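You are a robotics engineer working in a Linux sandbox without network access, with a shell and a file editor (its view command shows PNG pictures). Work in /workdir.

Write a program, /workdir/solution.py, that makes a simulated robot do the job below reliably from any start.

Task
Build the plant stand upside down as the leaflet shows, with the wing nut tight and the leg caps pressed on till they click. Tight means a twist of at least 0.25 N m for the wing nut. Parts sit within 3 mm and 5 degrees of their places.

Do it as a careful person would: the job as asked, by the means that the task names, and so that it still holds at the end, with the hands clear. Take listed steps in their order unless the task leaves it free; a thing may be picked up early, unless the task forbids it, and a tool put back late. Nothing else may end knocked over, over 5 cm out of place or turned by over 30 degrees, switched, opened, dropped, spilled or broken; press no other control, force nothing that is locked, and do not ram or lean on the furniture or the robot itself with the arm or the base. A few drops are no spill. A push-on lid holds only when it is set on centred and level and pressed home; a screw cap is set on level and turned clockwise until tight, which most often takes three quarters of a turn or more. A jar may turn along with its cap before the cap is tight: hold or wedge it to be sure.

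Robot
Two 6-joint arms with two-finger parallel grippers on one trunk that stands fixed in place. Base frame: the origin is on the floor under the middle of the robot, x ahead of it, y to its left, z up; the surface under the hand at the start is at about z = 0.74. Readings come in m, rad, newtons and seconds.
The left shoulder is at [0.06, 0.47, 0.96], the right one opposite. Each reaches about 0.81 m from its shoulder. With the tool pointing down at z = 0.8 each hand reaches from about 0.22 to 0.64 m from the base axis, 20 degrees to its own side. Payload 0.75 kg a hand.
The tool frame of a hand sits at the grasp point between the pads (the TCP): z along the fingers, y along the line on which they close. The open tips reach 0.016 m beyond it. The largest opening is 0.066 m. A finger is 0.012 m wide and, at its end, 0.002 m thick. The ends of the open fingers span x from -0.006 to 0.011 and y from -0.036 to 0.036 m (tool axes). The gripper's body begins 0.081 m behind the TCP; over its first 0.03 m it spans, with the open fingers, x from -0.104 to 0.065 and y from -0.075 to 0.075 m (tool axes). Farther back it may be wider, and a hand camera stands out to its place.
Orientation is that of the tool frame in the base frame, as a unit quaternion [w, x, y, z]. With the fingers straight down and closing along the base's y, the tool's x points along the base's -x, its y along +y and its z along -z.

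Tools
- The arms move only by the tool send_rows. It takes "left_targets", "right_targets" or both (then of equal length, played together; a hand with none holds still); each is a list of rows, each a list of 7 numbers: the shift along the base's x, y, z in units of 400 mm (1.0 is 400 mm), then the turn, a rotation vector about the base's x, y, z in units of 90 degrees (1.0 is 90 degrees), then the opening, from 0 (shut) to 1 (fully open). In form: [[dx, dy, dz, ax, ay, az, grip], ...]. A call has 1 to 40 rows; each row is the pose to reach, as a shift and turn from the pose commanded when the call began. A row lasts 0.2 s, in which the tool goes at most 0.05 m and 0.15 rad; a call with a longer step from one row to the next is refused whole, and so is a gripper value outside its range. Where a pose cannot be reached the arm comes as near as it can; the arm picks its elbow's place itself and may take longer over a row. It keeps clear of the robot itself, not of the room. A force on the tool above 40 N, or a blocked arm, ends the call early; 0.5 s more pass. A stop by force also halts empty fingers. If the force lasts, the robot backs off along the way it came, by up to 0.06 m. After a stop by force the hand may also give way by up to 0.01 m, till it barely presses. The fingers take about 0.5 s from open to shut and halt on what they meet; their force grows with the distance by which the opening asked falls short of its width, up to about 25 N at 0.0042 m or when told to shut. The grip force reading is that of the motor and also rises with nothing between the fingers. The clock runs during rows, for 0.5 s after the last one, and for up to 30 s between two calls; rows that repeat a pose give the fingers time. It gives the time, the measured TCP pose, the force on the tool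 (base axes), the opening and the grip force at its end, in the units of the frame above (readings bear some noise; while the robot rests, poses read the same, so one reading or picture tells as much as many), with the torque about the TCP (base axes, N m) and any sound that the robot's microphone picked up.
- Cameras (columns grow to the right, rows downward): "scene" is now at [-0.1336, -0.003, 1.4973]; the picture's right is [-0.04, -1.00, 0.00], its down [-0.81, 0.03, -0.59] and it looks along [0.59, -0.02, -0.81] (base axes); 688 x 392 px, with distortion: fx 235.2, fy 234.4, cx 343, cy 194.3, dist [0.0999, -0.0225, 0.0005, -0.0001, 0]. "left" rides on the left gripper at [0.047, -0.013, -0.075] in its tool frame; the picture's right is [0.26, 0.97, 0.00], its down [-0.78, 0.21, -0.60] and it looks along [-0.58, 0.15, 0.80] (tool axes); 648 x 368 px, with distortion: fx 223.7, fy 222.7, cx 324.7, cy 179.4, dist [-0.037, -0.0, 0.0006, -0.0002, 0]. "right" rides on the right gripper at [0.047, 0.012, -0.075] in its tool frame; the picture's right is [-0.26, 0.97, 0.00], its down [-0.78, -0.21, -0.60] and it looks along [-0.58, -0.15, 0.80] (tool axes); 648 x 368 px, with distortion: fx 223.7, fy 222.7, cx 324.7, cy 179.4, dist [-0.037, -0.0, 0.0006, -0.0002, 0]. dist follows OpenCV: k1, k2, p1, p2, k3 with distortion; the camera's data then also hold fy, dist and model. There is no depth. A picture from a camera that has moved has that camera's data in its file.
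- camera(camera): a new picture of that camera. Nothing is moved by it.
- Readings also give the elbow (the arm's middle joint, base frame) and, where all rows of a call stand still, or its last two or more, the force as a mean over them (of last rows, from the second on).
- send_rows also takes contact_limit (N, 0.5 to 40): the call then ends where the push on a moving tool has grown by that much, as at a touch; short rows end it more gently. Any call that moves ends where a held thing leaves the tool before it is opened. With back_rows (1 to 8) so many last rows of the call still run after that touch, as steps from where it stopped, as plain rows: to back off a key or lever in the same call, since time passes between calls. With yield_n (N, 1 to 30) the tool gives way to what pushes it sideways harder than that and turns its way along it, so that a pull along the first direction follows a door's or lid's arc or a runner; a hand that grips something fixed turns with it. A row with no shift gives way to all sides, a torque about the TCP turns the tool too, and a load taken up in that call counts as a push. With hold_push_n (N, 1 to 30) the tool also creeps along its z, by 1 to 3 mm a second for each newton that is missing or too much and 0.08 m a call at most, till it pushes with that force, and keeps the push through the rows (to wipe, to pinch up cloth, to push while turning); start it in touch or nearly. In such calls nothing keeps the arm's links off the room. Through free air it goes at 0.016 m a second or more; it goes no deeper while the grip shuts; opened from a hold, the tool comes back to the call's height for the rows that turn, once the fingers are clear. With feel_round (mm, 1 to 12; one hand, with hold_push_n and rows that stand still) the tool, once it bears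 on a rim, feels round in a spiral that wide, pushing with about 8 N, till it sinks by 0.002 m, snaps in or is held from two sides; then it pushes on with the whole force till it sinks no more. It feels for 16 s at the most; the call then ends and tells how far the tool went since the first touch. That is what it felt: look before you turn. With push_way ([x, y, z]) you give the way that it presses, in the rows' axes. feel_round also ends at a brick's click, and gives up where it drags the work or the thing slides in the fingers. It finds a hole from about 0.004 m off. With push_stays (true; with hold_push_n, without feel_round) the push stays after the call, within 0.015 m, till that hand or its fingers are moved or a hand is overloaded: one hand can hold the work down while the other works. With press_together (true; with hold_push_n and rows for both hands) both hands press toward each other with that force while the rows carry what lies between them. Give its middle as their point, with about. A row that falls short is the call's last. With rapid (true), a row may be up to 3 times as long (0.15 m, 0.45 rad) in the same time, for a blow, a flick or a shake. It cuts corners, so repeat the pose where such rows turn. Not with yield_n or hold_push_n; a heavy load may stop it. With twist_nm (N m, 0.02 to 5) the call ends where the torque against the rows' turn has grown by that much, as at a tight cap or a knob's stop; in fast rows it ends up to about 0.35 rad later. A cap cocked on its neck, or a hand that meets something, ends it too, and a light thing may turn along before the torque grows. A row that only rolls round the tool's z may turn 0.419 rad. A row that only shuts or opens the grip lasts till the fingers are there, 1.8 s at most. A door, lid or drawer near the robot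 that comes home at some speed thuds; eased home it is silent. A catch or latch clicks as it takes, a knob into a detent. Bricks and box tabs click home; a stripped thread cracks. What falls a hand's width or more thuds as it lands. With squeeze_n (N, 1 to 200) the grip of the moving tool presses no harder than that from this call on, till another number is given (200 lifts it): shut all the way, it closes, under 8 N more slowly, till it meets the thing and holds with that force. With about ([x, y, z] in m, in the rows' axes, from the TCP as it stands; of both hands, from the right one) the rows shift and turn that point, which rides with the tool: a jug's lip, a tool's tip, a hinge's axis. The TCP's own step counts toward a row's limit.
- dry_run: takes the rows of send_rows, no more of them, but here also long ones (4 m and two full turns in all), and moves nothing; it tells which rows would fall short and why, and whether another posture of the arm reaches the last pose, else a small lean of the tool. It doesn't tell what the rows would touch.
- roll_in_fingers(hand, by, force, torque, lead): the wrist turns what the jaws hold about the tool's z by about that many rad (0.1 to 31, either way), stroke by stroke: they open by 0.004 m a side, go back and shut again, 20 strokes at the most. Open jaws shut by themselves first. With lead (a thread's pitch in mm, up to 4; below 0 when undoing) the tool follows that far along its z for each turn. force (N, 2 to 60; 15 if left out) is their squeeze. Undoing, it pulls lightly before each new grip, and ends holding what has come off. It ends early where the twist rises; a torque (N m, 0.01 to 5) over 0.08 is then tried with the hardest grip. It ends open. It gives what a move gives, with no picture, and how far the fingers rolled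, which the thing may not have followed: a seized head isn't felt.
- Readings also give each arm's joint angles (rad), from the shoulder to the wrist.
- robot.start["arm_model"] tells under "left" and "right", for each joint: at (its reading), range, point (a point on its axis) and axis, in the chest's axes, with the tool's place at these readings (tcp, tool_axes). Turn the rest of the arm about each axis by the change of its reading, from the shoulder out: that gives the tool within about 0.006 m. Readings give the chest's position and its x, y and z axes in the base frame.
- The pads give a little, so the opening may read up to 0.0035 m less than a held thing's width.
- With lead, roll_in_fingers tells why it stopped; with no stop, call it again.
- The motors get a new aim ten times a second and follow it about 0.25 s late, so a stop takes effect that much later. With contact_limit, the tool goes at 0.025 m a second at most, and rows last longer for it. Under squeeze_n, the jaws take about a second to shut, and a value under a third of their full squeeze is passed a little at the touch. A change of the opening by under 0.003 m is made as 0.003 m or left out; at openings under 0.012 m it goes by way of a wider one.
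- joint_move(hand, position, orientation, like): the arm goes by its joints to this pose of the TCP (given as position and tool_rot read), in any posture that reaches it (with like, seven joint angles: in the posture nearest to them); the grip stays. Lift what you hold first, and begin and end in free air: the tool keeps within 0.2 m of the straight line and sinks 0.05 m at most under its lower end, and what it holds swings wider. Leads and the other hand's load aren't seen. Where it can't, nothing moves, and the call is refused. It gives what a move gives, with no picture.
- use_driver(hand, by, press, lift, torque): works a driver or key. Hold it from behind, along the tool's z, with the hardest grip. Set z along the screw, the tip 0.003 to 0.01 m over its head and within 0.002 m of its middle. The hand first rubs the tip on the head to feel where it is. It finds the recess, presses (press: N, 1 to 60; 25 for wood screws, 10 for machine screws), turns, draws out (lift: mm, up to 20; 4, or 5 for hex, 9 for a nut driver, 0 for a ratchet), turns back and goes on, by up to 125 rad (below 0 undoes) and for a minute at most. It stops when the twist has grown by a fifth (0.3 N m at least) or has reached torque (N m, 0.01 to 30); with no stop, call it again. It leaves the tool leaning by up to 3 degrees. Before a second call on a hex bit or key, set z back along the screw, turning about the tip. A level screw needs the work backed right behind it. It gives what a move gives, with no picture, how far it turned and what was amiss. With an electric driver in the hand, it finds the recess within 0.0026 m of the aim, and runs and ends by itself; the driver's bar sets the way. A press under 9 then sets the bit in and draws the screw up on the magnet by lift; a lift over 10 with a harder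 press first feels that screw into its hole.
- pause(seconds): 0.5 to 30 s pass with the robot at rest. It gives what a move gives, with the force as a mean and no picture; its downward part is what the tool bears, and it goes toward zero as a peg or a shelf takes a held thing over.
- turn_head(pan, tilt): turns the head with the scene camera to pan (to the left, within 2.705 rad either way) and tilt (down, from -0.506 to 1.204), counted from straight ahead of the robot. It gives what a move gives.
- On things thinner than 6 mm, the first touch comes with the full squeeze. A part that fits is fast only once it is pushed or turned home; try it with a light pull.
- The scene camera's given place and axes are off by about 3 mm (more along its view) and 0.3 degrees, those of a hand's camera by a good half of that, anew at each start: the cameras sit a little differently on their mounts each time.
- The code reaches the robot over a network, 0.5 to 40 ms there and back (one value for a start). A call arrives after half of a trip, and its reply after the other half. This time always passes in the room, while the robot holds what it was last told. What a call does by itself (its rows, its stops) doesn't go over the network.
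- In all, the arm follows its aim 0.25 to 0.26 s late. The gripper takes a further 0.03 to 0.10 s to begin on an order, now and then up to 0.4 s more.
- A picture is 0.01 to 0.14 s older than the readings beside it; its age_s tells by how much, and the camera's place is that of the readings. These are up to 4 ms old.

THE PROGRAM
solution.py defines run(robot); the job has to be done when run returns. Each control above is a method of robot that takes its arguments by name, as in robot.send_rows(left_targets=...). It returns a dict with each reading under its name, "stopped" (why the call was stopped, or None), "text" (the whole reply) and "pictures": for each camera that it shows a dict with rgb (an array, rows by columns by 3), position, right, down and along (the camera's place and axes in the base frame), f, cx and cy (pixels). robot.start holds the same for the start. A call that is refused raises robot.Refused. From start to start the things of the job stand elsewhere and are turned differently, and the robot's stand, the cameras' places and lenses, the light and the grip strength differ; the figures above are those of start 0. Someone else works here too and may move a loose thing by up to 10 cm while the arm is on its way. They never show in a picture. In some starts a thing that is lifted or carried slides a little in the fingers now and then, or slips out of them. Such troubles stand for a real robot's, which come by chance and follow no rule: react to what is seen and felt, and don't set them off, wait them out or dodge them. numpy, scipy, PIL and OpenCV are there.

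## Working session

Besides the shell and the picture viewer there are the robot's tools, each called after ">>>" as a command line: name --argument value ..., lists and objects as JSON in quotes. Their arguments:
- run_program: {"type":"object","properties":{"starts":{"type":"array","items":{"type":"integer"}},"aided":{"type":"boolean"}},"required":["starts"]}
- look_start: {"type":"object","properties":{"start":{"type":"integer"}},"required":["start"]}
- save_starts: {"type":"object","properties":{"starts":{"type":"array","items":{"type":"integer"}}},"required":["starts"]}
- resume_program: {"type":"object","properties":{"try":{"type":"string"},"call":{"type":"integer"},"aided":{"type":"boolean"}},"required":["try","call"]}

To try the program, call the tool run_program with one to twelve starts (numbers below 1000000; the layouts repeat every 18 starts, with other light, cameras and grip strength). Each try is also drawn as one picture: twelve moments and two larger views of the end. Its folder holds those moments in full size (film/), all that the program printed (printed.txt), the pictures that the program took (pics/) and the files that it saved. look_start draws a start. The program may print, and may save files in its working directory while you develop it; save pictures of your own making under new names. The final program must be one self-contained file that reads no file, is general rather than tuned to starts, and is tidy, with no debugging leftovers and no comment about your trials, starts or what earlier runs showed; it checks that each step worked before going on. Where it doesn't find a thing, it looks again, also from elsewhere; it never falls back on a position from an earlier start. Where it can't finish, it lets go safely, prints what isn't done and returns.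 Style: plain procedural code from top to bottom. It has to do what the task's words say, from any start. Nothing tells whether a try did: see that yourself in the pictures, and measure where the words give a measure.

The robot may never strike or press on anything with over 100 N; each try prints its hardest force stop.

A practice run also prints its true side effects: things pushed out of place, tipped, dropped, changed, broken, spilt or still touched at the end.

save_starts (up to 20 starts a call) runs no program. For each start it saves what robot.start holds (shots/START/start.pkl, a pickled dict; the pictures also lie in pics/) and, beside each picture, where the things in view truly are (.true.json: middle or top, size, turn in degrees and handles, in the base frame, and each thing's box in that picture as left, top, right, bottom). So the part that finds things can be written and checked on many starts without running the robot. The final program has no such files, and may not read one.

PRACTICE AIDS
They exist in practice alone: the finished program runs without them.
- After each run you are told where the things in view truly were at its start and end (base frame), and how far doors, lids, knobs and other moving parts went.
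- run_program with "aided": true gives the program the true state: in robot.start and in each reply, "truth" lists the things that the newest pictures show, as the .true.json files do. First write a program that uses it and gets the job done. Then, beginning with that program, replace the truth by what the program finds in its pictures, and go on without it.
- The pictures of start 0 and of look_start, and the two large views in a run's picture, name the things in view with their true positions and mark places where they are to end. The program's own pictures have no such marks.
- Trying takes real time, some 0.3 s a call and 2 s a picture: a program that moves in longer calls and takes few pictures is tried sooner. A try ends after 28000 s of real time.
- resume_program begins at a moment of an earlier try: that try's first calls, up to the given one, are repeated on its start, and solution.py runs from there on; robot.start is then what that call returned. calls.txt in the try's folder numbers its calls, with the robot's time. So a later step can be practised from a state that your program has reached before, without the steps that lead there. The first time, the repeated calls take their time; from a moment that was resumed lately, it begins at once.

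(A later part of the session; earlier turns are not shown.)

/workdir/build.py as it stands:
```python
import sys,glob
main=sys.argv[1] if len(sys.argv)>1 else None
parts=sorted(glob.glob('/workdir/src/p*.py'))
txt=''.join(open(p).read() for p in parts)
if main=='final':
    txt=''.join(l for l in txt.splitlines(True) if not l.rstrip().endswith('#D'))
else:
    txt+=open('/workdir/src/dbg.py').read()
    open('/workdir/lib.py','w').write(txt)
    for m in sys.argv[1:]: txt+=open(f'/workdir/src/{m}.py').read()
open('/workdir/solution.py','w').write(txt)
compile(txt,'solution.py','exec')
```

```bash
cd /workdir && cp -r src old/src_033 && python build.py final && wc solution.py && sed -n 1,560p solution.py
```

```text
  2399  14935 120909 solution.py
"""Build the plant stand upside down: four legs, clamp disc, wing nut, four leg caps.

The parts are found by fitting their edges to the pictures. The arms are soft and read
some degrees off, so each is first calibrated on the oak top, and every part is then
steered to its place by the camera of the hand that holds it.
Poses are 4 x 4 matrices; lengths are in metres and angles in radians.
"""
import cv2
import numpy as np
from scipy.spatial.transform import Rotation

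HANDS = ("left", "right")
OTHER_HAND = {"left": "right", "right": "left"}
TABLE = 0.74
UP = np.array([0.0, 0.0, 1.0])
QUARTERS, ALL_ROUND = np.arange(4) * np.pi / 2, np.arange(16) * np.pi / 8


# ---------------------------------------------------------------- poses

def rotation(vector):
    return Rotation.from_rotvec(vector).as_matrix()


def rotation_vector(matrix):
    return Rotation.from_matrix(matrix).as_rotvec()


def about(axis, angle):
    """Rotation about x, y or z (0, 1, 2); the angle may be an array."""
    angle = np.asarray(angle, float)
    i, j = (axis + 1) % 3, (axis + 2) % 3
    matrix = np.zeros(angle.shape + (3, 3))
    matrix[..., axis, axis] = 1
    matrix[..., i, i] = matrix[..., j, j] = np.cos(angle)
    matrix[..., j, i] = np.sin(angle)
    matrix[..., i, j] = -np.sin(angle)
    return matrix


def frame(matrix, position):
    matrix, position = np.asarray(matrix, float), np.asarray(position, float)
    pose = np.zeros(np.broadcast_shapes(matrix.shape[:-2], position.shape[:-1]) + (4, 4))
    pose[..., :3, :3], pose[..., :3, 3], pose[..., 3, 3] = matrix, position, 1
    return pose


def upright(x, y, z, yaw=0.0):
    return frame(about(2, yaw), (x, y, z))


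def inverse(pose):
    return np.linalg.inv(pose)


def apply(pose, points):
    return points @ np.swapaxes(pose[..., :3, :3], -1, -2) + pose[..., None, :3, 3]


def shifted(pose, shift):
    return frame(pose[..., :3, :3], pose[..., :3, 3] + shift)


def nudged(pose, step):
    """The pose after a shift and a turn (six numbers) in its own axes."""
    return pose @ frame(rotation(step[3:]), step[:3])


def difference(pose, other):
    """The shift and turn, in the pose's own axes, that lead to the other pose."""
    change = inverse(pose) @ other
    return np.r_[change[:3, 3], rotation_vector(change[:3, :3])]


def yaw_of(pose):
    return np.arctan2(pose[1, 0] - pose[0, 1], pose[0, 0] + pose[1, 1])


def tilt_of(pose):
    return np.arccos(np.clip(pose[2, 2], -1, 1))


def levelled(pose, height):
    return upright(pose[0, 3], pose[1, 3], height, yaw_of(pose))


def place_of(pose, point):
    return (pose[..., :3, :3] @ np.asarray(point, float)[..., None])[..., 0] + pose[..., :3, 3]


def turned(pose, yaw, point):
    """The pose after a turn about the vertical through one of its points."""
    pivot = place_of(pose, point)
    return shifted(upright(0, 0, 0, yaw) @ shifted(pose, -pivot), pivot)


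def apart(pose, other):
    return np.linalg.norm(pose[:2, 3] - other[:2, 3])


def pointing_down(yaw, pitch=0.0):
    """Tool axes with the fingers down, then pitched so that they point toward the yaw."""
    return about(2, yaw) @ about(1, -np.asarray(pitch)) @ np.diag([-1.0, 1.0, -1.0])


# ---------------------------------------------------------------- arm kinematics

SHOULDER = {"left": np.array([0.06, 0.47, 0.96]), "right": np.array([0.06, -0.47, 0.96])}
JOINT_SIGNS = {"left": np.array([-1, 1, 1, -1, 1, -1]), "right": np.ones(6)}
UPPER_ARM, ELBOW_BEND = np.hypot(0.3, 0.05955), np.arctan2(0.05955, 0.3)
FOREARM, HAND_LENGTH = 0.3, 0.1997
JOINT_LOW = np.array([-2.2, -1.2, 0.55, -2.6, 0.2, -2.98])
JOINT_HIGH = np.array([2.2, 1.19, 2.9, 2.6, 2.15, 2.98])


def forward(hand, joints):
    """Tool pose for joint angles (last axis)."""
    q = np.moveaxis(joints, -1, 0)
    waist = about(2, q[0])
    fore = waist @ about(1, q[1] + q[2])
    axes = fore @ about(2, q[3]) @ about(1, q[4]) @ about(2, q[5])
    wrist = SHOULDER[hand] + UPPER_ARM * (waist @ about(1, q[1] + ELBOW_BEND))[..., 2] + FOREARM * fore[..., 2]
    return frame(axes, wrist + HAND_LENGTH * axes[..., 2])


def wrist_of(pose):
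    return pose[..., :3, 3] - HAND_LENGTH * pose[..., :3, 2]


def backward(hand, pose):
    """Joint angles for a tool pose, elbow up; a pose too far away gives the stretched arm."""
    wrist = wrist_of(pose) - SHOULDER[hand]
    span = np.clip(np.linalg.norm(wrist, axis=-1), 0.05, UPPER_ARM + FOREARM - 1e-3)
    waist = np.arctan2(wrist[..., 1], wrist[..., 0])
    slope = np.arctan2(np.hypot(wrist[..., 0], wrist[..., 1]), wrist[..., 2])
    upper = slope - np.arccos((UPPER_ARM ** 2 + span ** 2 - FOREARM ** 2) / (2 * UPPER_ARM * span))
    fore = slope + np.arccos((FOREARM ** 2 + span ** 2 - UPPER_ARM ** 2) / (2 * FOREARM * span))
    rest = np.swapaxes(about(2, waist) @ about(1, fore), -1, -2) @ pose[..., :3, :3]
    return np.stack([waist, upper - ELBOW_BEND, fore - upper + ELBOW_BEND,
                     np.arctan2(rest[..., 1, 2], rest[..., 0, 2]),
                     np.arccos(np.clip(rest[..., 2, 2], -1, 1)),
                     np.arctan2(rest[..., 2, 1], -rest[..., 2, 0])], -1)


def reachable(arm, poses, spare=0.0):
    """Whether the joints can take these tool poses with some radians to spare."""
    readings = backward(arm["hand"], poses) - arm["offsets"]
    return np.all((readings > JOINT_LOW + spare) & (readings < JOINT_HIGH - spare), axis=-1)


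def varied(joints):
    """The joint angles, followed by six copies with one joint turned by 0.1 mrad."""
    return joints[..., None, :] + np.vstack([np.zeros(6), 1e-4 * np.eye(6)])


# ---------------------------------------------------------------- shapes of the parts
# A model has edge points, convex solids that hide edges, and boxes to keep clear of.
# An edge point is a row of: place (3), direction (3), radius, outward way of a bevel (3).

TOP_HALF, TOP_THICK, POST_AT, POST_HEIGHT = 0.118, 0.02, 0.097, 0.12
PIN_HEIGHT, STUD_HEIGHT, PLATE_THICK = 0.012, 0.028, 0.002
HUB_HEIGHT, CAP_HEIGHT = 0.0157, 0.0207


def straight_edge(start, end, spacing, outward=(0, 0, 0), bevel=0.0):
    start, end, outward = np.array(start, float), np.array(end, float), np.array(outward, float)
    length = np.linalg.norm(end - start)
    count = max(1, round(length / spacing))
    places = start + (np.arange(count)[:, None] + 0.5) / count * (end - start) - bevel * outward
    rest = np.r_[(end - start) / length, bevel, outward / max(1, np.linalg.norm(outward))]
    return np.c_[places, np.tile(rest, (count, 1))]


def round_edge(x, y, z, radius, count):
    angle = (np.arange(count) + 0.5) * 2 * np.pi / count
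    return np.c_[x + radius * np.cos(angle), y + radius * np.sin(angle), np.full(count, z),
                 -np.sin(angle), np.cos(angle), np.zeros((count, 5))]


def rod_outline(x, y, low, high, radius, spacing, high_radius=None):
    side = straight_edge((x, y, low), (x, y, high), spacing)
    side[:, 6] = np.interp(side[:, 2], (low, high), (radius, high_radius or radius))
    return np.vstack([side, side * [1, 1, 1, 1, 1, 1, -1, 1, 1, 1]])


def block_edges(half, low, high, spacing, bevel, low_spacing):
    edges = []
    for turn in about(2, QUARTERS):
        inner = half - bevel
        edges += [straight_edge(turn @ (half, -inner, high), turn @ (half, inner, high), spacing, turn @ (1, 0, 1), bevel),
                  straight_edge(turn @ (half, -inner, low), turn @ (half, inner, low), low_spacing, turn @ (1, 0, -1), bevel),
                  straight_edge(turn @ (half, half, low + bevel), turn @ (half, half, high - bevel),
                                spacing, turn @ (1, 1, 0), bevel)]
    return edges


def prism(outline, low, high):
    """Planes (normal, distance) of an upright prism over a convex, anticlockwise outline."""
    outline = np.array(outline, float)
    side = np.roll(outline, -1, 0) - outline
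    normal = side[:, ::-1] * [1, -1] / np.linalg.norm(side, axis=1)[:, None]
    return np.vstack([np.c_[normal, np.zeros(len(side)), (normal * outline).sum(1)], [0, 0, 1, high], [0, 0, -1, -low]])


def box_solid(box):
    x0, x1, y0, y1, low, high = box
    return prism([(x0, y0), (x1, y0), (x1, y1), (x0, y1)], low, high)


def round_solid(radius, low, high):
    return prism(round_edge(0, 0, 0, radius, 20)[:, :2], low, high)


def centred_box(half_x, half_y, low, high):
    return -half_x, half_x, -half_y, half_y, low, high


def box_points(box, spacing):
    """Points on the faces of a box."""
    axes = [np.linspace(a, b, 1 + int(np.ceil((b - a) / step))) for a, b, step in zip(box[::2], box[1::2], spacing * np.ones(3))]
    grid = np.stack(np.meshgrid(*axes), -1).reshape(-1, 3)
    return grid[((grid == box[::2]) | (grid == box[1::2])).any(1)]


def make_model(edges, solids, boxes, period=0.0, middle=(0, 0, 0)):
    """The period is the turn about z after which the part looks the same."""
    points = np.vstack([box_points(box, 0.02) for box in boxes]) if boxes else None
    return dict(edges=np.vstack(edges), solids=solids, boxes=boxes, points=points, period=period, middle=np.array(middle, float))


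def top_model():
    """Origin in the middle of the upper face."""
    slab = centred_box(TOP_HALF, TOP_HALF, -TOP_THICK, 0)
    edges = block_edges(TOP_HALF, -TOP_THICK, 0, 0.005, 0.002, 0.01)
    edges += [rod_outline(0, 0, 0.002, 0.026, 0.0049, 0.003), round_edge(0, 0, 0.0003, 0.011, 20),
              round_edge(0, 0, STUD_HEIGHT, 0.004, 10)]
    boxes = [slab, centred_box(0.005, 0.005, 0, STUD_HEIGHT)]
    for turn in about(2, QUARTERS):
        for side in (-0.021, 0.021):
            x, y, _ = turn @ (POST_AT, side, 0)
            edges += [rod_outline(x, y, 0.001, 0.009, 0.0024, 0.002), round_edge(x, y, 0, 0.0024, 4)]
            boxes.append((x - 0.003, x + 0.003, y - 0.003, y + 0.003, 0, PIN_HEIGHT))
    return make_model(edges, [box_solid(slab), round_solid(0.0049, 0, STUD_HEIGHT)], boxes, np.pi / 2)


def leg_model():
    """Origin under the middle of the post, rails along x and y."""
    half, end, rail, plate, cut, spacing, fine = 0.008, 0.088, 0.015, 0.082, 0.066, 0.0037, 0.0001
    edges = []
    for k, turn in enumerate(about(2, QUARTERS)):
        edges += [straight_edge(turn @ (half, -0.007, POST_HEIGHT), turn @ (half, 0.007, POST_HEIGHT),
                                0.0028, turn @ (1, 0, 1), 0.001),
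                  straight_edge(turn @ (half, half, 0.001 if k == 2 else 0.02), turn @ (half, half, 0.118),
                                spacing, turn @ (1, 1, 0), 0.001)]
    wing = np.vstack([straight_edge((-half, -half, 0), (end, -half, 0), spacing, (0, -1, -1), fine),
                      straight_edge((0.011, -half, rail), (end, -half, rail), spacing, (0, -1, 1), fine),
                      straight_edge((0.012, half, rail), (end, half, rail), spacing, (0, 1, 1), fine),
                      straight_edge((end, -half, rail), (end, half, rail), spacing, (1, 0, 1), fine),
                      straight_edge((end, -half, 0), (end, half, 0), spacing, (1, 0, -1), fine),
                      straight_edge((end, -half, 0), (end, -half, rail), spacing, (1, -1, 0), fine),
                      straight_edge((end, half, 0), (end, half, rail), spacing, (1, 1, 0), fine),
                      straight_edge((plate, 0.011, PLATE_THICK), (plate, cut, PLATE_THICK), spacing),
                      round_edge(0.076, 0, rail, 0.0028, 8)])
    edges += [wing, wing[:, [1, 0, 2, 4, 3, 5, 6, 8, 7, 9]],
              straight_edge((plate, cut, PLATE_THICK), (cut, plate, PLATE_THICK), spacing)]
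    bars = [centred_box(half, half, 0, POST_HEIGHT), (-half, end, -half, half, 0, rail), (-half, half, -half, end, 0, rail)]
    sheet = prism([(0, 0), (plate, 0), (plate, cut), (cut, plate), (0, plate)], 0, PLATE_THICK)
    boxes = bars + [(0, plate, 0, cut, 0, PLATE_THICK), (0, cut, cut, plate, 0, PLATE_THICK)]
    return make_model(edges, [box_solid(bar) for bar in bars] + [sheet], boxes, 2 * np.pi, (0.036, 0.036, 0.001))


def disc_model():
    rim, thick, hub = 0.048, 0.003, 0.0145
    edges = [round_edge(0, 0, thick, rim, 72), round_edge(0, 0, 0, rim, 36), round_edge(0, 0, HUB_HEIGHT, hub, 28),
             round_edge(0, 0, thick, hub, 20), rod_outline(0, 0, thick, HUB_HEIGHT, hub, 0.003),
             round_edge(0, 0, HUB_HEIGHT, 0.0055, 16)]
    boxes = [centred_box(0.046, 0.026, 0, thick), centred_box(0.026, 0.046, 0, thick), centred_box(0.013, 0.013, 0, HUB_HEIGHT)]
    return make_model(edges, [round_solid(rim, 0, thick), round_solid(hub, 0, HUB_HEIGHT)], boxes)


def nut_model():
    """Wings along x."""
    foot, head, height, half = 0.0104, 0.0086, 0.012, 0.002
    edges = [round_edge(0, 0, height, head, 24), round_edge(0, 0, height, 0.005, 16), round_edge(0, 0, 0, foot, 20),
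             rod_outline(0, 0, 0, height, foot, 0.002, head)]
    solids = [round_solid(head, 0, height), round_solid(foot - 0.0007, 0, 0.004)]
    wing = [(0.0112, 0.001), (0.0213, 0.0112), (0.0255, 0.0165), (0.0238, 0.023),
            (0.0205, 0.0246), (0.0143, 0.0235), (0.008, 0.012)]
    for side in (1, -1):
        for (x0, z0), (x1, z1) in zip(wing, wing[1:]):
            edges += [straight_edge((side * x0, y, z0), (side * x1, y, z1), 0.0022) for y in (-half, half)]
        solids.append(prism(wing, -half, half)[:, [0, 2, 1, 3]] * [side, 1, 1, 1])
    boxes = [centred_box(0.01, 0.01, 0, height), centred_box(0.0255, half, 0.008, 0.0246)]
    return make_model(edges, solids, boxes, np.pi, (0, 0, 0.01))


def cap_model():
    box = centred_box(0.0115, 0.0115, 0, CAP_HEIGHT)
    mouth = [straight_edge(turn @ (0.0085, -0.0085, 0), turn @ (0.0085, 0.0085, 0), 0.002) for turn in about(2, QUARTERS)]
    edges = block_edges(0.0115, 0, CAP_HEIGHT, 0.002, 0.0002, 0.002) + mouth
    return make_model(edges, [box_solid(box)], [box], np.pi / 2, (0, 0, CAP_HEIGHT / 2))


def box_corners(box):
    return np.stack(np.meshgrid(box[:2], box[2:4], box[4:]), -1).reshape(-1, 3)


def placed_model(model, pose):
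    """The model of a part in the frame of the stand."""
    axes, edges = pose[:3, :3].T, model["edges"]
    edges = np.c_[apply(pose, edges[:, :3]), edges[:, 3:6] @ axes, edges[:, 6], edges[:, 7:] @ axes]
    solids = [np.c_[planes[:, :3] @ axes, planes[:, 3] + planes[:, :3] @ axes @ pose[:3, 3]] for planes in model["solids"]]
    corners = [apply(pose, box_corners(box)) for box in model["boxes"]]
    return dict(model, edges=edges, solids=solids, boxes=[tuple(np.c_[box.min(0), box.max(0)].ravel()) for box in corners])


def joined_model(model, part):
    return dict(model, edges=np.vstack([model["edges"], part["edges"]]), solids=model["solids"] + part["solids"],
                boxes=model["boxes"] + part["boxes"])


def lying(kind, axis, angle):
    """The pose of a part tipped about its x or y, with its lowest point at height zero."""
    axes = about(axis, angle)
    return frame(axes, -UP * (MODELS[kind]["edges"][:, :3] @ axes[2]).min() * (angle != 0))


MODELS = dict(top=top_model(), leg=leg_model(), disc=disc_model(), nut=nut_model(), cap=cap_model())
RESTS = dict(top=[np.eye(4)], leg=[np.eye(4)] + [lying("leg", axis, angle) for axis in (0, 1) for angle in (-0.2, 0.2)],
             disc=[np.eye(4), lying("disc", 0, 0.2)], nut=[np.eye(4), lying("nut", 0, 1.9)],
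             cap=[np.eye(4), lying("cap", 0, np.pi / 2), lying("cap", 0, np.pi)])
SEATS = [upright(0, 0, 0, k * np.pi / 2) @ upright(-POST_AT, -POST_AT, 0) for k in range(4)]


# ---------------------------------------------------------------- shape of the gripper, in the tool frame

TIP = np.array([0.004, 0.0, 0.016])
CAMERA_MOUNT = {"left": frame(rotation([-0.5436, -0.4175, 1.2641]), (0.047, -0.0124, -0.0757)),
                "right": frame(rotation([-0.4472, -0.5823, 1.7594]), (0.047, 0.0126, -0.0758))}
FULL_OPENING = 0.066
FINGER_BLADE = np.array([(0.0092, 0, 0.016), (-0.0012, 0, 0.016), (0.0215, 0.0267, -0.0456), (-0.0276, 0.0069, -0.0669),
                         (-0.0276, 0.0272, -0.0669), (0.0201, 0.004, -0.0493)])
FINGER_KNUCKLE = np.array([(0.0201 + 0.0078 * np.cos(a), y, -0.0493 + 0.0078 * np.sin(a))
                           for a in np.radians(np.arange(0, 360, 30)) for y in (0.004, 0.0262)]
                          + [(-0.0276, 0.0069, -0.0669), (0.013, 0.0272, -0.0779)])
BODY_POINTS = np.vstack([box_points((-0.053, 0.068, -0.078, 0.078, -0.13, -0.08), (0.0135, 0.0135, 0.025)),
                         box_points((-0.107, -0.065, -0.033, 0.033, -0.13, -0.08), (0.0135, 0.0135, 0.025)),
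                         box_points((-0.035, 0.035, -0.035, 0.035, -0.23, -0.16), 0.035)])


def both_fingers(points, opening):
    one = np.array(points) + (0, opening / 2, 0)
    return one, one * (1, -1, 1)


def finger_model(opening):
    corners = [(0.0185, 0.02, -0.0302), (0.0092, 0, 0.016), (-0.0012, 0, 0.0159), (-0.0206, 0.0051, -0.04)]
    edges = [straight_edge(a, b, 0.002) for finger in both_fingers(corners, opening) for a, b in zip(finger, finger[1:])]
    return make_model(edges, [], [])


def gripper_points(opening):
    end = np.array([(-0.002, 0, 0.016), (-0.002, 0.002, 0.016), (0.01, 0, 0.016), (0.01, 0.002, 0.016)])
    root = np.array([(-0.028, 0.007, -0.06), (-0.028, 0.03, -0.06), (0.028, 0.004, -0.06), (0.028, 0.03, -0.06)])
    finger = np.vstack([end + share * (root - end) for share in np.linspace(0, 1, 8)])
    finger = np.vstack([finger] + [finger[13::4] + share * (finger[15::4] - finger[13::4]) for share in (0.25, 0.5, 0.75)])
    return np.vstack(both_fingers(finger, opening) + (BODY_POINTS,))


# ---------------------------------------------------------------- fitting models to pictures

def colour_step(change):
    grey = change.mean(-1)
    return np.sqrt(grey ** 2 + 3 * ((change - grey[..., None]) ** 2).sum(-1))


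def make_view(picture, pose=None):
    """A picture with its lens, the camera's pose, and the pixels that show nothing of use."""
    if pose is None:
        axes = np.array([picture["right"], picture["down"], picture["along"]]).T
        pose = frame(Rotation.from_matrix(axes).as_matrix(), picture["position"])
    image = cv2.GaussianBlur(np.asarray(picture["rgb"], np.float32), (0, 0), 0.6)
    return dict(image=image, grain=np.median(colour_step(np.diff(image[::4], axis=1))), pose=pose,
                focal=np.array([picture["f"], picture["fy"]]), centre=np.array([picture["cx"], picture["cy"]]),
                dist=np.array(picture["dist"], float), blind=np.zeros(image.shape[:2], bool))


def project(view, points):
    depth = np.maximum(points[..., 2], 1e-3)
    x, y = points[..., 0] / depth, points[..., 1] / depth
    k1, k2, p1, p2 = view["dist"][:4]
    r2 = np.minimum(x * x + y * y, 3.5)
    gain = 1 + k1 * r2 + k2 * r2 * r2
    bent = np.stack([x * gain + 2 * p1 * x * y + p2 * (r2 + 2 * x * x), y * gain + p1 * (r2 + 2 * y * y) + 2 * p2 * x * y], -1)
    return bent * view["focal"] + view["centre"]


def sample(image, pixels):
    flat = pixels.reshape(-1, 2).astype(np.float32)
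    padded = np.vstack([flat, np.zeros((-len(flat) % 512, 2), np.float32)]).reshape(-1, 512, 2)
    values = cv2.remap(image, padded, None, cv2.INTER_LINEAR, borderMode=cv2.BORDER_REPLICATE)
    return values.reshape((-1,) + image.shape[2:])[:len(flat)].reshape(pixels.shape[:-1] + image.shape[2:])


def outline_mask(view, point_sets):
    """The pixels inside the convex outline of any of these sets of points (camera frame)."""
    mask = np.zeros(view["blind"].shape, np.uint8)
    for points in point_sets:
        corners = np.clip(project(view, points) * 8, -16000, 16000).astype(np.int32)
        cv2.fillConvexPoly(mask, cv2.convexHull(corners), 1, shift=3)
    return mask


def finger_mask(view, mount, opening):
    pieces = both_fingers(FINGER_BLADE, opening) + both_fingers(FINGER_KNUCKLE, opening)
    mask = outline_mask(view, [apply(inverse(mount), piece) for piece in pieces])
    return cv2.dilate(mask, np.ones((7, 7), np.uint8)) > 0


def edge_places(edges, eye):
    """Where the edges appear from the eye: rods and bevels show their outline. Also which of them are
    distinct: a broad bevel before a face seen nearly edge on is too easily taken for its far edge."""
    side = np.cross(edges[:, 3:6], eye - edges[:, :3])
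    side /= np.linalg.norm(side, axis=1)[:, None] + 1e-12
    outward = edges[:, 7:]
    across = (side * outward).sum(1)
    way = np.where((np.abs(across) < 0.707)[:, None], outward, side * np.sign(across)[:, None])
    distinct = (edges[:, 6] < 0.0015) | (np.abs(across) < 0.5) | (np.abs(across) >= 0.707)
    return edges[:, :3] + np.where(outward.any(1)[:, None], way, side) * edges[:, 6:7], distinct


def hidden(points, eye, solids, shrink=0.0006):
    covered = np.zeros(len(points), bool)
    for planes in solids:
        rate = (eye - points) @ planes[:, :3].T
        rate[np.abs(rate) < 1e-12] = 1e-12
        meet = (planes[:, 3] - shrink - points @ planes[:, :3].T) / rate
        covered |= np.maximum(np.where(rate < 0, meet, 0).max(1), 0) < np.minimum(np.where(rate > 0, meet, 1).min(1), 1)
    return covered


def in_sight(view, points, others):
    """Which points (camera frame) are in the picture and behind neither a finger nor another thing."""
    pixels = project(view, points)
    height, width = view["blind"].shape
    seen = (points[:, 2] > 0.02) & np.all((pixels > 2) & (pixels < (width - 3, height - 3)), axis=1)
    seen[seen] = ~view["blind"][pixels[seen, 1].astype(int), pixels[seen, 0].astype(int)]
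    for solids, pose in others:
        back = inverse(pose)
        seen[seen] = ~hidden(apply(back, points[seen]), back[:3, 3], solids, -0.001)
    return seen


def visible_edges(view, model, pose, others=()):
    """Model points, pixels and picture normals of the edges in sight; poses are in the camera frame."""
    eye = inverse(pose)[:3, 3]
    points, distinct = edge_places(model["edges"], eye)
    seen = distinct & in_sight(view, apply(pose, points), others)
    seen[seen] = ~hidden(points[seen], eye, model["solids"])
    points, ways = points[seen], model["edges"][seen, 3:6]
    placed = apply(pose, points)
    pixels = project(view, placed)
    along = project(view, apply(pose, points + 1e-4 * ways)) - pixels
    length = np.linalg.norm(along, axis=1)
    keep = length > 0.25e-4 * view["focal"][0] / placed[:, 2]
    return points[keep], pixels[keep], along[keep][:, ::-1] * [-1, 1] / length[keep, None]


def nearest_edges(view, pixels, normals, spread):
    """Offset and strength of the likeliest edge along each normal."""
    reach = 2 * int(2 * spread + 1) + 2
    steps = np.arange(-reach, reach + 1) * 0.5
    sideways = np.array([-1.0, 0.0, 1.0])[:, None] * (normals[:, None, None, ::-1] * [1, -1])
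    colours = sample(view["image"], pixels[:, None, None] + steps[:, None, None] * normals[:, None, None] + sideways).mean(2)
    strength = (colour_step(colours[:, 2:] - colours[:, :-2]) - view["grain"]) / (colours.mean((1, 2))[:, None] * 0.5 + 20)
    before, here, after = strength[:, :-2], strength[:, 1:-1], strength[:, 2:]
    peak = (here > before) & (here >= after) & (here > 0.015)
    offset = np.where(peak, steps[2:-2] + 0.25 * (before - after) / np.minimum(before - 2 * here + after, -1e-9), 0)
    strength = np.where(peak, here, 0)
    best = np.arange(len(pixels)), (np.minimum(strength, 0.6) * np.exp(-0.5 * (offset / spread) ** 2)).argmax(1)
    return offset[best], strength[best]


def edge_slopes(view, pose, points, normals):
    """How each edge moves in the picture with a nudge of the pose."""
    placed = apply(pose, points)
    pixels = project(view, placed)
    shift = np.stack([((project(view, placed + 1e-5 * pose[:3, k]) - pixels) * normals).sum(1) / 1e-5 for k in range(3)], 1)
    return np.c_[shift, np.cross(points, shift)]


WIDE, NARROW = (6, 4, 2.5, 1.5, 1, 1), (1.5, 1, 1)


def trust(*spreads):
    return np.diag(1 / np.array(spreads, float) ** 2)


def refine(view, model, pose, prior, others=(), spreads=WIDE):
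    """Pull a model's pose (camera frame) onto the edges within these spreads (pixels); the prior holds it back."""
    expected = pose
    for spread in spreads:
        points, pixels, normals = visible_edges(view, model, pose, others)
        if len(points) < 8:
            return dict(pose=expected, count=0, share=0.0)
        offset, strength = nearest_edges(view, pixels, normals, spread)
        slopes = edge_slopes(view, pose, points, normals)
        pull, step = prior @ difference(expected, pose), np.zeros(6)
        for width in (2 * spread, spread, 0.6 * spread, 0.6 * spread):
            weights = np.minimum(strength / 0.2, 1) / (1 + ((offset - slopes @ step) / width) ** 2) ** 2 / max(0.5, spread / 4) ** 2
            weight = slopes.T @ (slopes * weights[:, None])
            step = np.linalg.solve(weight + prior, slopes.T @ (weights * offset) - pull)
        pose = nudged(pose, step)
    met = (np.abs(offset - slopes @ step) < 1) & (strength > 0.025)
    return dict(pose=pose, count=int(met.sum()), share=met.mean())


def edge_maps(view, blur):
    """Blurred edge strength of the picture, one map for each of eight directions."""
    if blur not in view:
        grey = view["image"].mean(2)
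        layers = np.dstack([grey, (view["image"] - grey[..., None]) * 1.73])
        dx, dy = cv2.Sobel(layers, cv2.CV_32F, 1, 0) / 8, cv2.Sobel(layers, cv2.CV_32F, 0, 1) / 8
        xx, xy, yy = (dx * dx).sum(2), (dx * dy).sum(2), (dy * dy).sum(2)
        angle = 0.5 * np.arctan2(2 * xy, xx - yy)
        strength = np.clip((np.sqrt(xx + yy) / (cv2.GaussianBlur(grey, (0, 0), 2) * 0.5 + 20) - 0.03) / 0.2, 0, 1)
        strength[view["blind"]] = 0
        maps = [(strength * np.cos(angle - k * np.pi / 8) ** 8).astype(np.float32) for k in range(8)]
        maps = [blur * cv2.GaussianBlur(layer, (0, 0), blur) for layer in maps]
        maps = np.array([layer - 0.7 * cv2.GaussianBlur(layer, (0, 0), 3 * blur + 3) for layer in maps])
        maps[:, view["blind"]] = maps[:, [0, -1]] = maps[:, :, [0, -1]] = 0
        view[blur] = maps
    return view[blur]


def sweep(view, model, pose, span, yaws, blur=2):
    """Slide and turn a model over the table round a pose; gives the poses that meet most edges, best first."""
    maps, back = edge_maps(view, blur), inverse(view["pose"])
    step = 1.3 * blur * np.linalg.norm(pose[:3, 3] - view["pose"][:3, 3]) / view["focal"][0]
    line = np.arange(-np.ceil(span / step), np.ceil(span / step) + 1) * step
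    shifts = np.stack(np.meshgrid(line, line, [0]), -1).reshape(-1, 3)
    edges, found = model["edges"][::max(1, len(model["edges"]) // 200)], []
    for yaw in yaws:
        trial = turned(pose, yaw, model["middle"])
        seen = back @ trial
        eye = inverse(seen)[:3, 3]
        points, distinct = edge_places(edges, eye)
        free = distinct & ~hidden(points, eye, model["solids"])
        placed = apply(seen, points[free])
        along = project(view, apply(seen, points[free] + 1e-4 * edges[free, 3:6])) - project(view, placed)
        direction = np.round(np.arctan2(along[:, 0], -along[:, 1]) / (np.pi / 8)).astype(int) % 8
        pixels = np.rint(project(view, placed + (shifts @ back[:3, :3].T)[:, None]))
        pixels = np.clip(pixels, 0, (maps.shape[2] - 1, maps.shape[1] - 1)).astype(int)
        scores = maps[direction, pixels[..., 1], pixels[..., 0]].sum(1) / max(1, free.sum())
        found.append((scores.max(), shifted(trial, shifts[scores.argmax()])))
    return [trial for _, trial in sorted(found, key=lambda entry: -entry[0])]


# ---------------------------------------------------------------- moving an arm
# "offsets" turn the joint readings into true angles. Gravity and friction leave each joint
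```

```bash
cd /workdir && sed -n 560,1030p solution.py
```

```text
# "offsets" turn the joint readings into true angles. Gravity and friction leave each joint
# short of its aim, so the aim leads by as much; "bias" is what experience adds to that for
# either way of turning. "burden" is a mass at a place in the tool frame, below zero for a push.

LINK_MASSES = (0.53, 0.54, 0.21)
FRICTION = np.array([2.6, 11.3, 6.0, 1.9, 3.4, 3.0]) * 1e-3
LOAD_FRICTION = np.array([0.0, 1.8, 0.4, 0.6, 0.3, 0.0]) * 1e-3
SOFTNESS = np.array([23.0, 5.3, 3.1, 17.7, 8.1, 84.0]) * 1e-3
SHOULDER_STRENGTH = 8.3
NO_BURDEN = (0.0, np.zeros(3))


class Setback(Exception):
    """A step did not work and has to be taken up afresh."""


def take_readings(job, reply):
    """The joint angles are coarse, so they are touched up to agree with the tool's position."""
    for hand in HANDS:
        joints = np.delete(reply[hand + "_joint angles"], 2) * JOINT_SIGNS[hand]
        places = forward(hand, varied(joints))[:, :3, 3]
        slopes = (places[1:] - places[0]) / 1e-4
        touch_up = slopes @ np.linalg.solve(slopes.T @ slopes + 0.05 * np.eye(3), reply[hand + "_position"] - places[0])
        job[hand].update(joints=joints + np.clip(touch_up, -0.0015, 0.0015), opening=reply[hand + "_opening"],
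                         twist=abs(reply[hand + "_wrist_torque"][2]))
    job["heard"] += "".join(line for line in reply["text"].splitlines() if line.startswith("heard"))


def true_joints(arm):
    return arm["joints"] + arm["offsets"]


def tool_pose(arm):
    return forward(arm["hand"], true_joints(arm))


def gravity_torque(hand, joints, burden):
    joints = varied(joints)
    poses = forward(hand, joints)
    moment = (LINK_MASSES[0] * UPPER_ARM * np.cos(joints[..., 1] + ELBOW_BEND) + LINK_MASSES[1] * wrist_of(poses)[..., 2]
              + LINK_MASSES[2] * poses[..., 2, 3] + burden[0] * place_of(poses, burden[1])[..., 2])
    return 9.81 * (moment[..., :1] - moment[..., 1:]) / 1e-4


def overloaded(hand, joints, burden):
    """Whether the shoulder is too weak to rise in this posture; it can still hold and sink."""
    return gravity_torque(hand, joints, burden)[..., 1] > SHOULDER_STRENGTH


def aim_for(arm, joints, sides):
    """The aim that brings the joints to these true angles from the given sides, or rests them there."""
    torque = gravity_torque(arm["hand"], joints, arm["burden"])
    down, up = arm["bias"]
    aim = (joints - arm["offsets"] - SOFTNESS * torque + (up + down) / 2
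           + sides * (FRICTION + LOAD_FRICTION * np.abs(torque) + (up - down) / 2))
    return np.clip(aim, JOINT_LOW - 0.02, JOINT_HIGH + 0.025)


def take_charge(job, arm):
    """Command the arm to stay where it is, so that its aim is known."""
    aim, hand = aim_for(arm, true_joints(arm), 0), arm["hand"]
    pose = forward(hand, aim)
    try:
        take_readings(job, job["robot"].joint_move(
            hand=hand, position=pose[:3, 3].tolist(), like=np.insert(aim * JOINT_SIGNS[hand], 2, 0).tolist(),
            orientation=np.roll(Rotation.from_matrix(pose[:3, :3]).as_quat(), 1).tolist()))
        arm["aim"] = aim
    except job["robot"].Refused:
        arm["aim"] = arm["joints"]


def send_aims(job, arm, aims, pace=0.025):
    """Run the arm through these joint aims, at most pace metres a row."""
    hand, track = arm["hand"], [arm["aim"]]
    for aim in aims:
        step = difference(*forward(hand, np.array([track[-1], aim])))
        count = int(1 + max(np.linalg.norm(step[:3]) / pace, np.linalg.norm(step[3:]) / 0.12, np.abs(aim - track[-1]).max() / 0.14))
        track += list(np.linspace(track[-1], aim, count + 1)[1:])
    for first in range(1, len(track), 40):
        part = np.array(track[first:first + 40])
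        origin, poses = forward(hand, arm["aim"]), forward(hand, part)
        rows = np.c_[(poses[:, :3, 3] - origin[:3, 3]) / 0.4, rotation_vector(poses[:, :3, :3] @ origin[:3, :3].T) / (np.pi / 2),
                     np.full(len(part), arm["grip"])]
        reply = job["robot"].send_rows(**{hand + "_targets": rows.tolist()})
        take_readings(job, reply)
        arm["aim"] = part[-1]
        if reply["stopped"]:
            if arm["opening"] < 0.004:
                arm["burden"] = NO_BURDEN
            else:
                arm["bumps"].append(tool_pose(arm))
            take_charge(job, arm)
            raise Setback("the %s arm was stopped: %s" % (hand, reply["stopped"]))


def follow(job, arm, track, pace=0.025, free=True):
    """Move through these true joint angles and rest there. A joint that starts or turns back
    first takes up its slack. A move through free air improves the bias."""
    last, sides, aims = true_joints(arm), np.zeros(6), []
    for joints in track:
        ways = np.where(np.abs(joints - last) > 4e-4, np.sign(joints - last), sides)
        if not aims or np.any(ways[1:3] != sides[1:3]):
            aims.append(aim_for(arm, last, ways))
        aims.append(aim_for(arm, joints, ways))
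        last, sides = joints, ways
    send_aims(job, arm, aims + aims[-1:] * 2 + [aim_for(arm, last, 0)], pace)
    short = last - true_joints(arm)
    if free and np.abs(short).max() > 0.05:
        arm["bumps"].append(forward(arm["hand"], last))
        take_charge(job, arm)
        raise Setback("the %s arm fell short of its goal" % arm["hand"])
    if free:
        arm["bias"] = np.clip(arm["bias"] + 0.5 * np.clip(short, -0.008, 0.008) * [sides < 0, sides > 0], -0.015, 0.015)


def glide(job, arm, goal, pace=0.02, free=True):
    """Move the tool in a straight line."""
    start = tool_pose(arm)
    step = difference(start, goal)
    count = int(1 + max(np.linalg.norm(step[:3]) / 0.012, np.linalg.norm(step[3:]) / 0.1))
    track = backward(arm["hand"], np.array([nudged(start, step * share) for share in np.linspace(0, 1, count + 1)[1:]]))
    if np.abs(np.diff(np.vstack([true_joints(arm), track]), axis=0)).max() > 1:
        raise Setback("the %s wrist would have to turn over" % arm["hand"])
    follow(job, arm, np.clip(track, JOINT_LOW + arm["offsets"], JOINT_HIGH + arm["offsets"]), pace, free)


def steer(job, arm, goal, focus, height_spread=0.0006, tilt_spread=0.008, free=True):
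    """One small move that brings the focus (tool frame) to its goal with as few joints as will do."""
    hand, joints = arm["hand"], true_joints(arm)
    poses = forward(hand, varied(joints))
    turns = rotation_vector(goal[:3, :3] @ np.swapaxes(poses[:, :3, :3], 1, 2))
    errors = np.c_[place_of(goal, focus) - place_of(poses, focus), turns]
    errors /= (0.0002, 0.0002, height_spread, tilt_spread, tilt_spread, 0.003)
    slopes = (errors[0] - errors[1:]).T / 1e-4
    spreads = np.array([0.02, 0.012, 0.03, 0.02, 0.04, 0.08])
    while True:
        step = np.linalg.solve(slopes.T @ slopes + trust(*spreads), slopes.T @ errors[0])
        worth = np.abs(step) / 0.0008
        worth[(arm["joints"] + step < JOINT_LOW - 0.01) & (step < 0)] = 0
        if step[1] < 0 and overloaded(hand, joints, arm["burden"]):
            worth[1] = 0
        worth[spreads < 1e-6] = 1
        if worth.min() >= 1:
            break
        spreads[worth.argmin()] = 1e-7
    follow(job, arm, [joints + step], 0.02, free)


def settle(job, arm, goal, focus=TIP, within=0.001, free=True):
    """Close in on a pose by the joint readings."""
    for _ in range(4):
        pose = tool_pose(arm)
        error, turn = place_of(goal, focus) - place_of(pose, focus), rotation_vector(goal[:3, :3] @ pose[:3, :3].T)
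        if np.linalg.norm(error * (1, 1, 0.4)) < within and np.linalg.norm(turn * (1, 1, 5)) < 30 * within:
            break
        steer(job, arm, goal, focus, free=free)


def set_opening(job, arm, opening):
    grip = min(1.0, opening / FULL_OPENING)
    if grip != arm["grip"]:
        arm["grip"] = grip
        send_aims(job, arm, [arm["aim"]] * 4)


# ---------------------------------------------------------------- keeping clear
# A block is a list of boxes with a pose.

TRUNK = ([(-0.3, 0.14, -0.6, 0.6, 0.0, 0.95), (-0.3, 0.176, -0.7, 0.7, 0.0, 0.855)], np.eye(4))


def obstacles(job, without=()):
    blocks = job["fixtures"] + [TRUNK]
    for thing in job["things"]:
        if all(thing is not other for other in without):
            blocks = blocks + (thing["zone"] if thing["pose"] is None else [(thing["model"]["boxes"], thing["pose"])])
    return blocks


def clearance(blocks, points):
    """For each set of points (sets, points, 3), the distance to the nearest box, up to 5 cm."""
    gap = np.full(len(points), 0.05)
    low, high = points.min(1) - 0.05, points.max(1) + 0.05
    for boxes, pose in blocks:
        boxes = np.array(boxes)
        first, last = boxes[:, ::2].min(0), boxes[:, 1::2].max(0)
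        middle, half = place_of(pose, (first + last) / 2), np.abs(pose[:3, :3]) @ (last - first) / 2
        sets = np.flatnonzero(np.all((high > middle - half) & (low < middle + half), axis=1))
        local = apply(inverse(pose), points[sets])
        near = np.all((local > first - 0.05) & (local < last + 0.05), axis=-1)
        local, distance = local[near], 0.05
        for box in boxes:
            outside = np.maximum(box[::2] - local, local - box[1::2])
            distance = np.minimum(distance, np.linalg.norm(np.maximum(outside, 0), axis=1) + np.minimum(outside.max(1), 0))
        np.minimum.at(gap, sets[np.nonzero(near)[0]], distance)
    return gap


def room(blocks, poses, points):
    """Clearance of points that ride with the tool, from the table too."""
    placed = apply(poses, points)
    return np.minimum(clearance(blocks, placed), placed[..., 2].min(1) - TABLE)


def hand_points(arm):
    points = gripper_points(max(arm["opening"], arm["grip"] * FULL_OPENING))
    return np.vstack([points, apply(arm["hold"], arm["load"]["model"]["points"])]) if arm["load"] else points


def route(arm, start, goal, height, side, timing):
    """Joint angles along a way that rises, swings round the shoulder by a point to one side, and sinks."""
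    hand, shoulder = arm["hand"], SHOULDER[arm["hand"]]
    ends = forward(hand, np.array([start, goal]))[:, :3, 3] - shoulder
    share = np.linspace(0, 1, 25)
    across = np.interp(share, (0.12, 0.88), (0, 1))
    bearing = np.interp(across, (0, 1), np.arctan2(ends[:, 1], ends[:, 0]))
    places = np.interp(across, (0, 1), np.hypot(ends[:, 0], ends[:, 1]))[:, None] * about(2, bearing)[..., 0]
    places += np.interp(across, (0, 0.4, 0.6, 1), (0, 1, 1, 0))[:, None] * side
    if height < 0:
        places[:, 2] = np.interp(share, (0.2, 0.45, 0.55, 0.8), (ends[0, 2], *[ends[:, 2].min()] * 2, ends[1, 2]))
    else:
        places[:, 2] = np.interp(share, (0, 0.12, 0.88, 1), (ends[0, 2], *[ends[:, 2].max() + height] * 2, ends[1, 2]))
    axes = forward(hand, start + np.interp(share, timing, (0, 1))[:, None] * (goal - start))[:, :3, :3]
    wrists = places - HAND_LENGTH * axes[..., 2]
    longest = np.linalg.norm(wrist_of(forward(hand, JOINT_LOW + arm["offsets"])) - shoulder)
    radius = np.linalg.norm(wrists[:, :2], axis=1)
    wrists[:, :2] *= (np.clip(radius, 0.2, np.sqrt(np.maximum(longest ** 2 - wrists[:, 2] ** 2, 0.04))) / radius)[:, None]
    track = backward(hand, frame(axes, shoulder + wrists + HAND_LENGTH * axes[..., 2]))
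    track[0], track[-1] = start, goal
    return track


def drivable(arm, track):
    readings, steps = track[1:-1] - arm["offsets"], np.diff(track, axis=0)
    if np.abs(steps).max() > 1.6 or np.any((readings < JOINT_LOW - 0.02) | (readings > JOINT_HIGH + 0.02)):
        return False
    return arm["burden"][0] < 0.3 or np.minimum(steps[:, 1], 0) @ overloaded(arm["hand"], track[:-1], arm["burden"]) > -0.012


def find_way(job, arm, goal):
    """The cheapest way with room to spare, or else the roomiest, with the share of room it lacks. A load is carried low."""
    hand, blocks, points = arm["hand"], obstacles(job, [arm["load"]]), hand_points(arm)
    start, end = true_joints(arm), backward(hand, goal)
    sides = [np.zeros(3)] + [reach * about(2, angle)[:, 0] for reach in (0.06, 0.13) for angle in np.arange(8) * np.pi / 4]
    options = [(max(height, -0.01) * (3 if arm["load"] else 0.3) + np.linalg.norm(side) + 0.01 * k, height, side, timing)
               for height in (-1, 0, 0.015, 0.035, 0.07, 0.11, 0.15, 0.2) for side in sides
               for k, timing in enumerate([(0.12, 0.88), (0.42, 0.58), (0.12, 0.4), (0.6, 0.88)])]
    ends = room(blocks, forward(hand, np.array([start, end])), points)
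    best = (-0.75, None)
    for _, height, side, timing in sorted(options, key=lambda option: option[0]):
        track = route(arm, start, end, height, side, timing)
        if not drivable(arm, track):
            continue
        for count in (9, 25, 97):
            steps = np.linspace(0, len(track) - 1, count)
            poses = forward(hand, np.array([np.interp(steps, np.arange(len(track)), joint) for joint in track.T]).T)
            gone = np.linalg.norm(poses[:, None, :3] - poses[[0, -1], :3], axis=2) @ (0.05, 0.05, 0.05, 1)
            wanted = np.minimum((ends - 0.003 + 0.15 * gone).min(1), 0.012 if arm["load"] else 0.025)
            spare = ((room(blocks, poses, points) - wanted) / np.maximum(wanted, 0.008)).min()
            if spare <= best[0]:
                break
        else:
            best = (spare, track)
            if spare >= 0:
                break
    return best


def travel(job, arm, goal):
    """Go to a pose round whatever is in the way, with the other arm parked."""
    if not job[OTHER_HAND[arm["hand"]]]["parked"]:
        park(job, job[OTHER_HAND[arm["hand"]]])
    spare, track = find_way(job, arm, goal)
    if spare < -0.3 and not arm["load"] and not arm["parked"]:
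        park(job, arm)
        spare, track = find_way(job, arm, goal)
    drive(job, arm, track)


def among_legs(job, arm, track):
    """Whether a way leads low past a loose leg, which the hand could knock over if it has been moved."""
    points = apply(forward(arm["hand"], np.array(track)), hand_points(arm)).reshape(-1, 3)
    points = points[points[:, 2] < TABLE + POST_HEIGHT + 0.005]
    return len(points) > 0 and any(np.linalg.norm(points[:, :2] - leg["pose"][:2, 3], axis=1).min() < 0.1
                                   for leg in loose(job, "leg") if leg is not arm["load"])


def drive(job, arm, track):
    """Follow a way; among loose legs, a stretch at a time and with a look round after each."""
    if track is None:
        raise Setback("there is no free way for the %s arm" % arm["hand"])
    kept = [track[0]]
    for joints in track[1:-1]:
        if np.abs(joints - kept[-1]).max() > 0.02:
            kept.append(joints)
    kept, done, arm["parked"] = kept + [track[-1]], 0, False
    gone = np.r_[0, np.cumsum(np.linalg.norm(np.diff(forward(arm["hand"], np.array(kept))[:, :3, 3], axis=0), axis=1))]
    for k in range(1, len(kept) - 1):
        if gone[done] + 0.11 < gone[k] < gone[-1] - 0.04 and arm["burden"][0] < 0.3 and among_legs(job, arm, kept[k:k + 7]):
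            follow(job, arm, kept[done + 1:k + 1], 0.025 if arm["load"] else 0.04)
            watch(job, hand_view(job, arm))
            watch(job, scene_view(job, clear=False))
            done = k
    follow(job, arm, kept[done + 1:], 0.025 if arm["load"] else 0.04)


def park(job, arm):
    """Fold the arm beside its shoulder, out of the scene camera's view."""
    if not arm["parked"]:
        outward = np.sign(SHOULDER[arm["hand"]][1]) * 0.55
        goal = frame(pointing_down(outward), SHOULDER[arm["hand"]] + about(2, outward) @ (0.25, 0, 0.06))
        drive(job, arm, find_way(job, arm, goal)[1])
        arm["parked"] = True


# ---------------------------------------------------------------- looking at known things

def hand_view(job, arm):
    picture = job["robot"].camera(camera=arm["hand"])["pictures"][arm["hand"]]
    view = make_view(picture, tool_pose(arm) @ arm["mount"])
    view["blind"] = finger_mask(view, arm["mount"], arm["opening"])
    return view


def scene_view(job, clear=True):
    for hand in HANDS if clear else ():
        park(job, job[hand])
    picture = job["robot"].camera(camera="scene")["pictures"]["scene"]
    return make_view(picture)


def calibrate_mount(arm, picture):
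    """Find where the camera sits on the gripper from the outlines of the fingers."""
    arm["lens"] = make_view(picture)
    fit = refine(arm["lens"], finger_model(arm["opening"]), inverse(CAMERA_MOUNT[arm["hand"]]),
                 trust(0.0015, 0.0015, 0.002, 0.003, 0.003, 0.003), spreads=(8, 6, 4, 2.5, 1.5, 1))
    if fit["share"] > 0.7:
        arm["mount"] = inverse(fit["pose"])
    return fit["share"] > 0.7


def neighbours(job, view, thing):
    """The other things, in the camera frame, as far as they can hide this one."""
    back, others = inverse(view["pose"]), []
    for other in job["things"]:
        holders = [job[hand] for hand in HANDS if job[hand]["load"] is other]
        pose = tool_pose(holders[0]) @ holders[0]["hold"] if holders else other["pose"]
        if other is not thing and pose is not None:
            others.append((other["model"]["solids"][other["kind"] == "top":], back @ pose))
    return others


def resting_prior(pose, slack):
    """A thing at rest may be shifted and turned, but its height and tilt are nearly known."""
    axes = np.kron(np.eye(2), pose[:3, :3])
    return axes.T @ trust(0.02, 0.02, 0.003 * slack, 0.012 * slack, 0.012 * slack, 0.2) @ axes


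def well_lit(view, thing, pose):
    """The view as it is, or smoothed and brightened for a cap that lies in deep shadow."""
    around = apply(inverse(view["pose"]), place_of(pose, thing["model"]["middle"]) + round_edge(0, 0, 0, 0.022, 12)[:, :3])
    if thing["kind"] != "cap" or np.percentile(sample(view["image"], project(view, around)).mean(1), 60) > 30:
        return view
    if "brightened" not in view:
        image = np.minimum(255, 3 * cv2.GaussianBlur(view["image"], (0, 0), 0.8))
        grain = np.median(colour_step(np.diff(image[::4], axis=1))[image[::4, 1:].mean(2) < 150])
        camera = {key: view[key] for key in ("pose", "focal", "centre", "dist", "blind")}
        view["brightened"] = dict(camera, image=image, grain=grain)
    return view["brightened"]


def fit_resting(job, view, thing, pose, slack=1.0, model=None, spreads=WIDE):
    """Fit a thing that rests near this pose; the result is in the base frame."""
    fit = refine(well_lit(view, thing, pose), model or thing["model"], inverse(view["pose"]) @ pose,
                 resting_prior(pose, slack), neighbours(job, view, thing), spreads)
    return dict(fit, pose=view["pose"] @ fit["pose"])


def convincing(fit):
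    return fit["share"] > (0.58 if fit["count"] > 180 else 0.66) and fit["count"] >= 25


def merit(fit):
    return fit["share"] ** 2 * fit["count"]


def search_near(job, view, thing, pose, span, turn, slack=1.0):
    """The best fit within this distance and turn of a pose."""
    yaws = np.linspace(-turn, turn, 1 + 2 * int(np.ceil(turn / (0.04 if thing["kind"] == "top" else 0.1))))
    trials = sweep(well_lit(view, thing, pose), thing["model"], pose, span, yaws)[:3]
    fits = [fit_resting(job, view, thing, trial, slack, spreads=spreads) for trial in trials for spreads in (WIDE, WIDE[2:])]
    return max(fits, key=merit)


def viewpoints(job, arm, target, distance, lowest):
    """Tool poses within reach from which the camera sees the target past the fingers."""
    yaw, heading, lean = np.meshgrid(ALL_ROUND, (-0.6, 0, 0.6), (0, 0.25, 0.5, 0.75, 1.0))
    outward = np.arctan2(*(target - SHOULDER[arm["hand"]])[1::-1]) + heading.ravel()
    axes = pointing_down(outward, lean.ravel()) @ about(2, yaw.ravel())
    poses = frame(axes, target - axes @ (arm["mount"][:3, 3] + distance * np.array([-0.26, 0, 0.966])))
    poses = poses[reachable(arm, poses, 0.08) & (poses[:, 2, 3] > lowest)]
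    return poses[room(obstacles(job), poses, gripper_points(FULL_OPENING)) > 0.03] if len(poses) else poses


def solve_offsets(arm, sightings, top_pose):
    """The joint offsets and the top's place that best explain the sightings, and the worst misfit."""
    def misfits(values):
        top = nudged(top_pose, np.r_[values[6:8], 0, 0, 0, values[8]])
        errors = []
        for joints, seen, _ in sightings:
            read, true = forward(arm["hand"], joints + values[:6]), top @ inverse(seen) @ inverse(arm["mount"])
            errors += [(true[:3, 3] - read[:3, 3]) / 0.0015, difference(read, true)[3:] / 0.005]
        return np.concatenate(errors + [values / (0.01, 0.02, 0.02, 0.02, 0.03, 0.07, 0.006, 0.006, 0.012)])

    values = np.zeros(9)
    for _ in range(4):
        errors = misfits(values)
        slopes = np.array([misfits(values + step) - errors for step in 1e-5 * np.eye(9)]).T / 1e-5
        values = values - np.linalg.lstsq(slopes, errors, rcond=None)[0]
    return values[:6], nudged(top_pose, np.r_[values[6:8], 0, 0, 0, values[8]]), np.abs(misfits(values)).max()


def calibrate_arm(job, arm):
    """Look at the top from several postures and work out by how much the joints read wrong."""
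    top, sightings = job["top"], []
    arm["offsets"], first_pose = np.zeros(6), top["pose"]
    poses = np.concatenate([viewpoints(job, arm, top["pose"][:3, 3], distance, 0.9) for distance in (0.26, 0.32, 0.38)])
    joints = backward(arm["hand"], poses)
    scaled = joints * (2, 2, 1, 1, 1, 0.5)
    chosen = [(np.abs(joints[:, [3, 5]]).sum(1) - joints[:, 4] + job["chance"].random(len(poses))).argmin()]
    while len(chosen) < 5:
        novelty = np.linalg.norm(scaled[:, None] - scaled[chosen], axis=2).min(1)
        chosen.append((novelty + 0.2 * job["chance"].random(len(poses))).argmax())
    for k in chosen[:1] + sorted(chosen[1:], key=lambda k: joints[k, 5]):
        if not reachable(arm, poses[k]):
            continue
        travel(job, arm, poses[k])
        view = hand_view(job, arm)
        fit = search_near(job, view, top, top["pose"], 0.045, 0.16, slack=6)
        if convincing(fit):
            sightings.append((arm["joints"], inverse(view["pose"]) @ fit["pose"], fit["share"]))
            sightings = [one for one in sightings if one[2] > max(other[2] for other in sightings) - 0.16]
            arm["offsets"], top["pose"], worst = solve_offsets(arm, sightings, first_pose)
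    if len(sightings) < 3 or worst > 6:
        arm["offsets"], top["pose"] = np.zeros(6), None
        raise Setback("the top is not where it was")
    arm["calibrated"] = True


# ---------------------------------------------------------------- finding things anywhere on the table
# Pictures are laid out on a ground grid. Patches of the right colour are tried with the models.

CELL = 0.004
GROUND = np.stack(np.meshgrid(np.arange(0.12, 1.0, CELL), np.arange(-0.72, 0.72, CELL), [TABLE], indexing="ij"), -1)[:, :, 0]
GREEN, GREY, WARM = range(3)
TINTS = np.array([(0, 0), (0.22, 0.2), (0.38, -0.25)])
LARGE, SMALL = ["top", "leg", "disc"], ["nut", "cap"]
PATCHES = dict(top=(WARM, 0.16, 0.02), leg=(WARM, 0.06, 0.003), disc=(GREY, 0.06, 0.003),
               cap=(GREY, 0.02, 0.01), nut=(GREY, 0.02, 0.008))


def ground_pixels(view, height):
    """The pixel of each grid cell at this height, and whether the picture shows it."""
    points = apply(inverse(view["pose"]), GROUND.reshape(-1, 3) + UP * height)
    shown = in_sight(view, points, [([box_solid(TRUNK[0][0])], inverse(view["pose"]))])
    shown &= np.hypot(points[:, 0], points[:, 1]) < 1.8 * points[:, 2]
    pixels = np.where(shown[:, None], np.rint(project(view, points)), 0).astype(int).reshape(GROUND.shape[:2] + (2,))
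    return (pixels[..., 1], pixels[..., 0]), shown.reshape(GROUND.shape[:2])


def colours(view):
```

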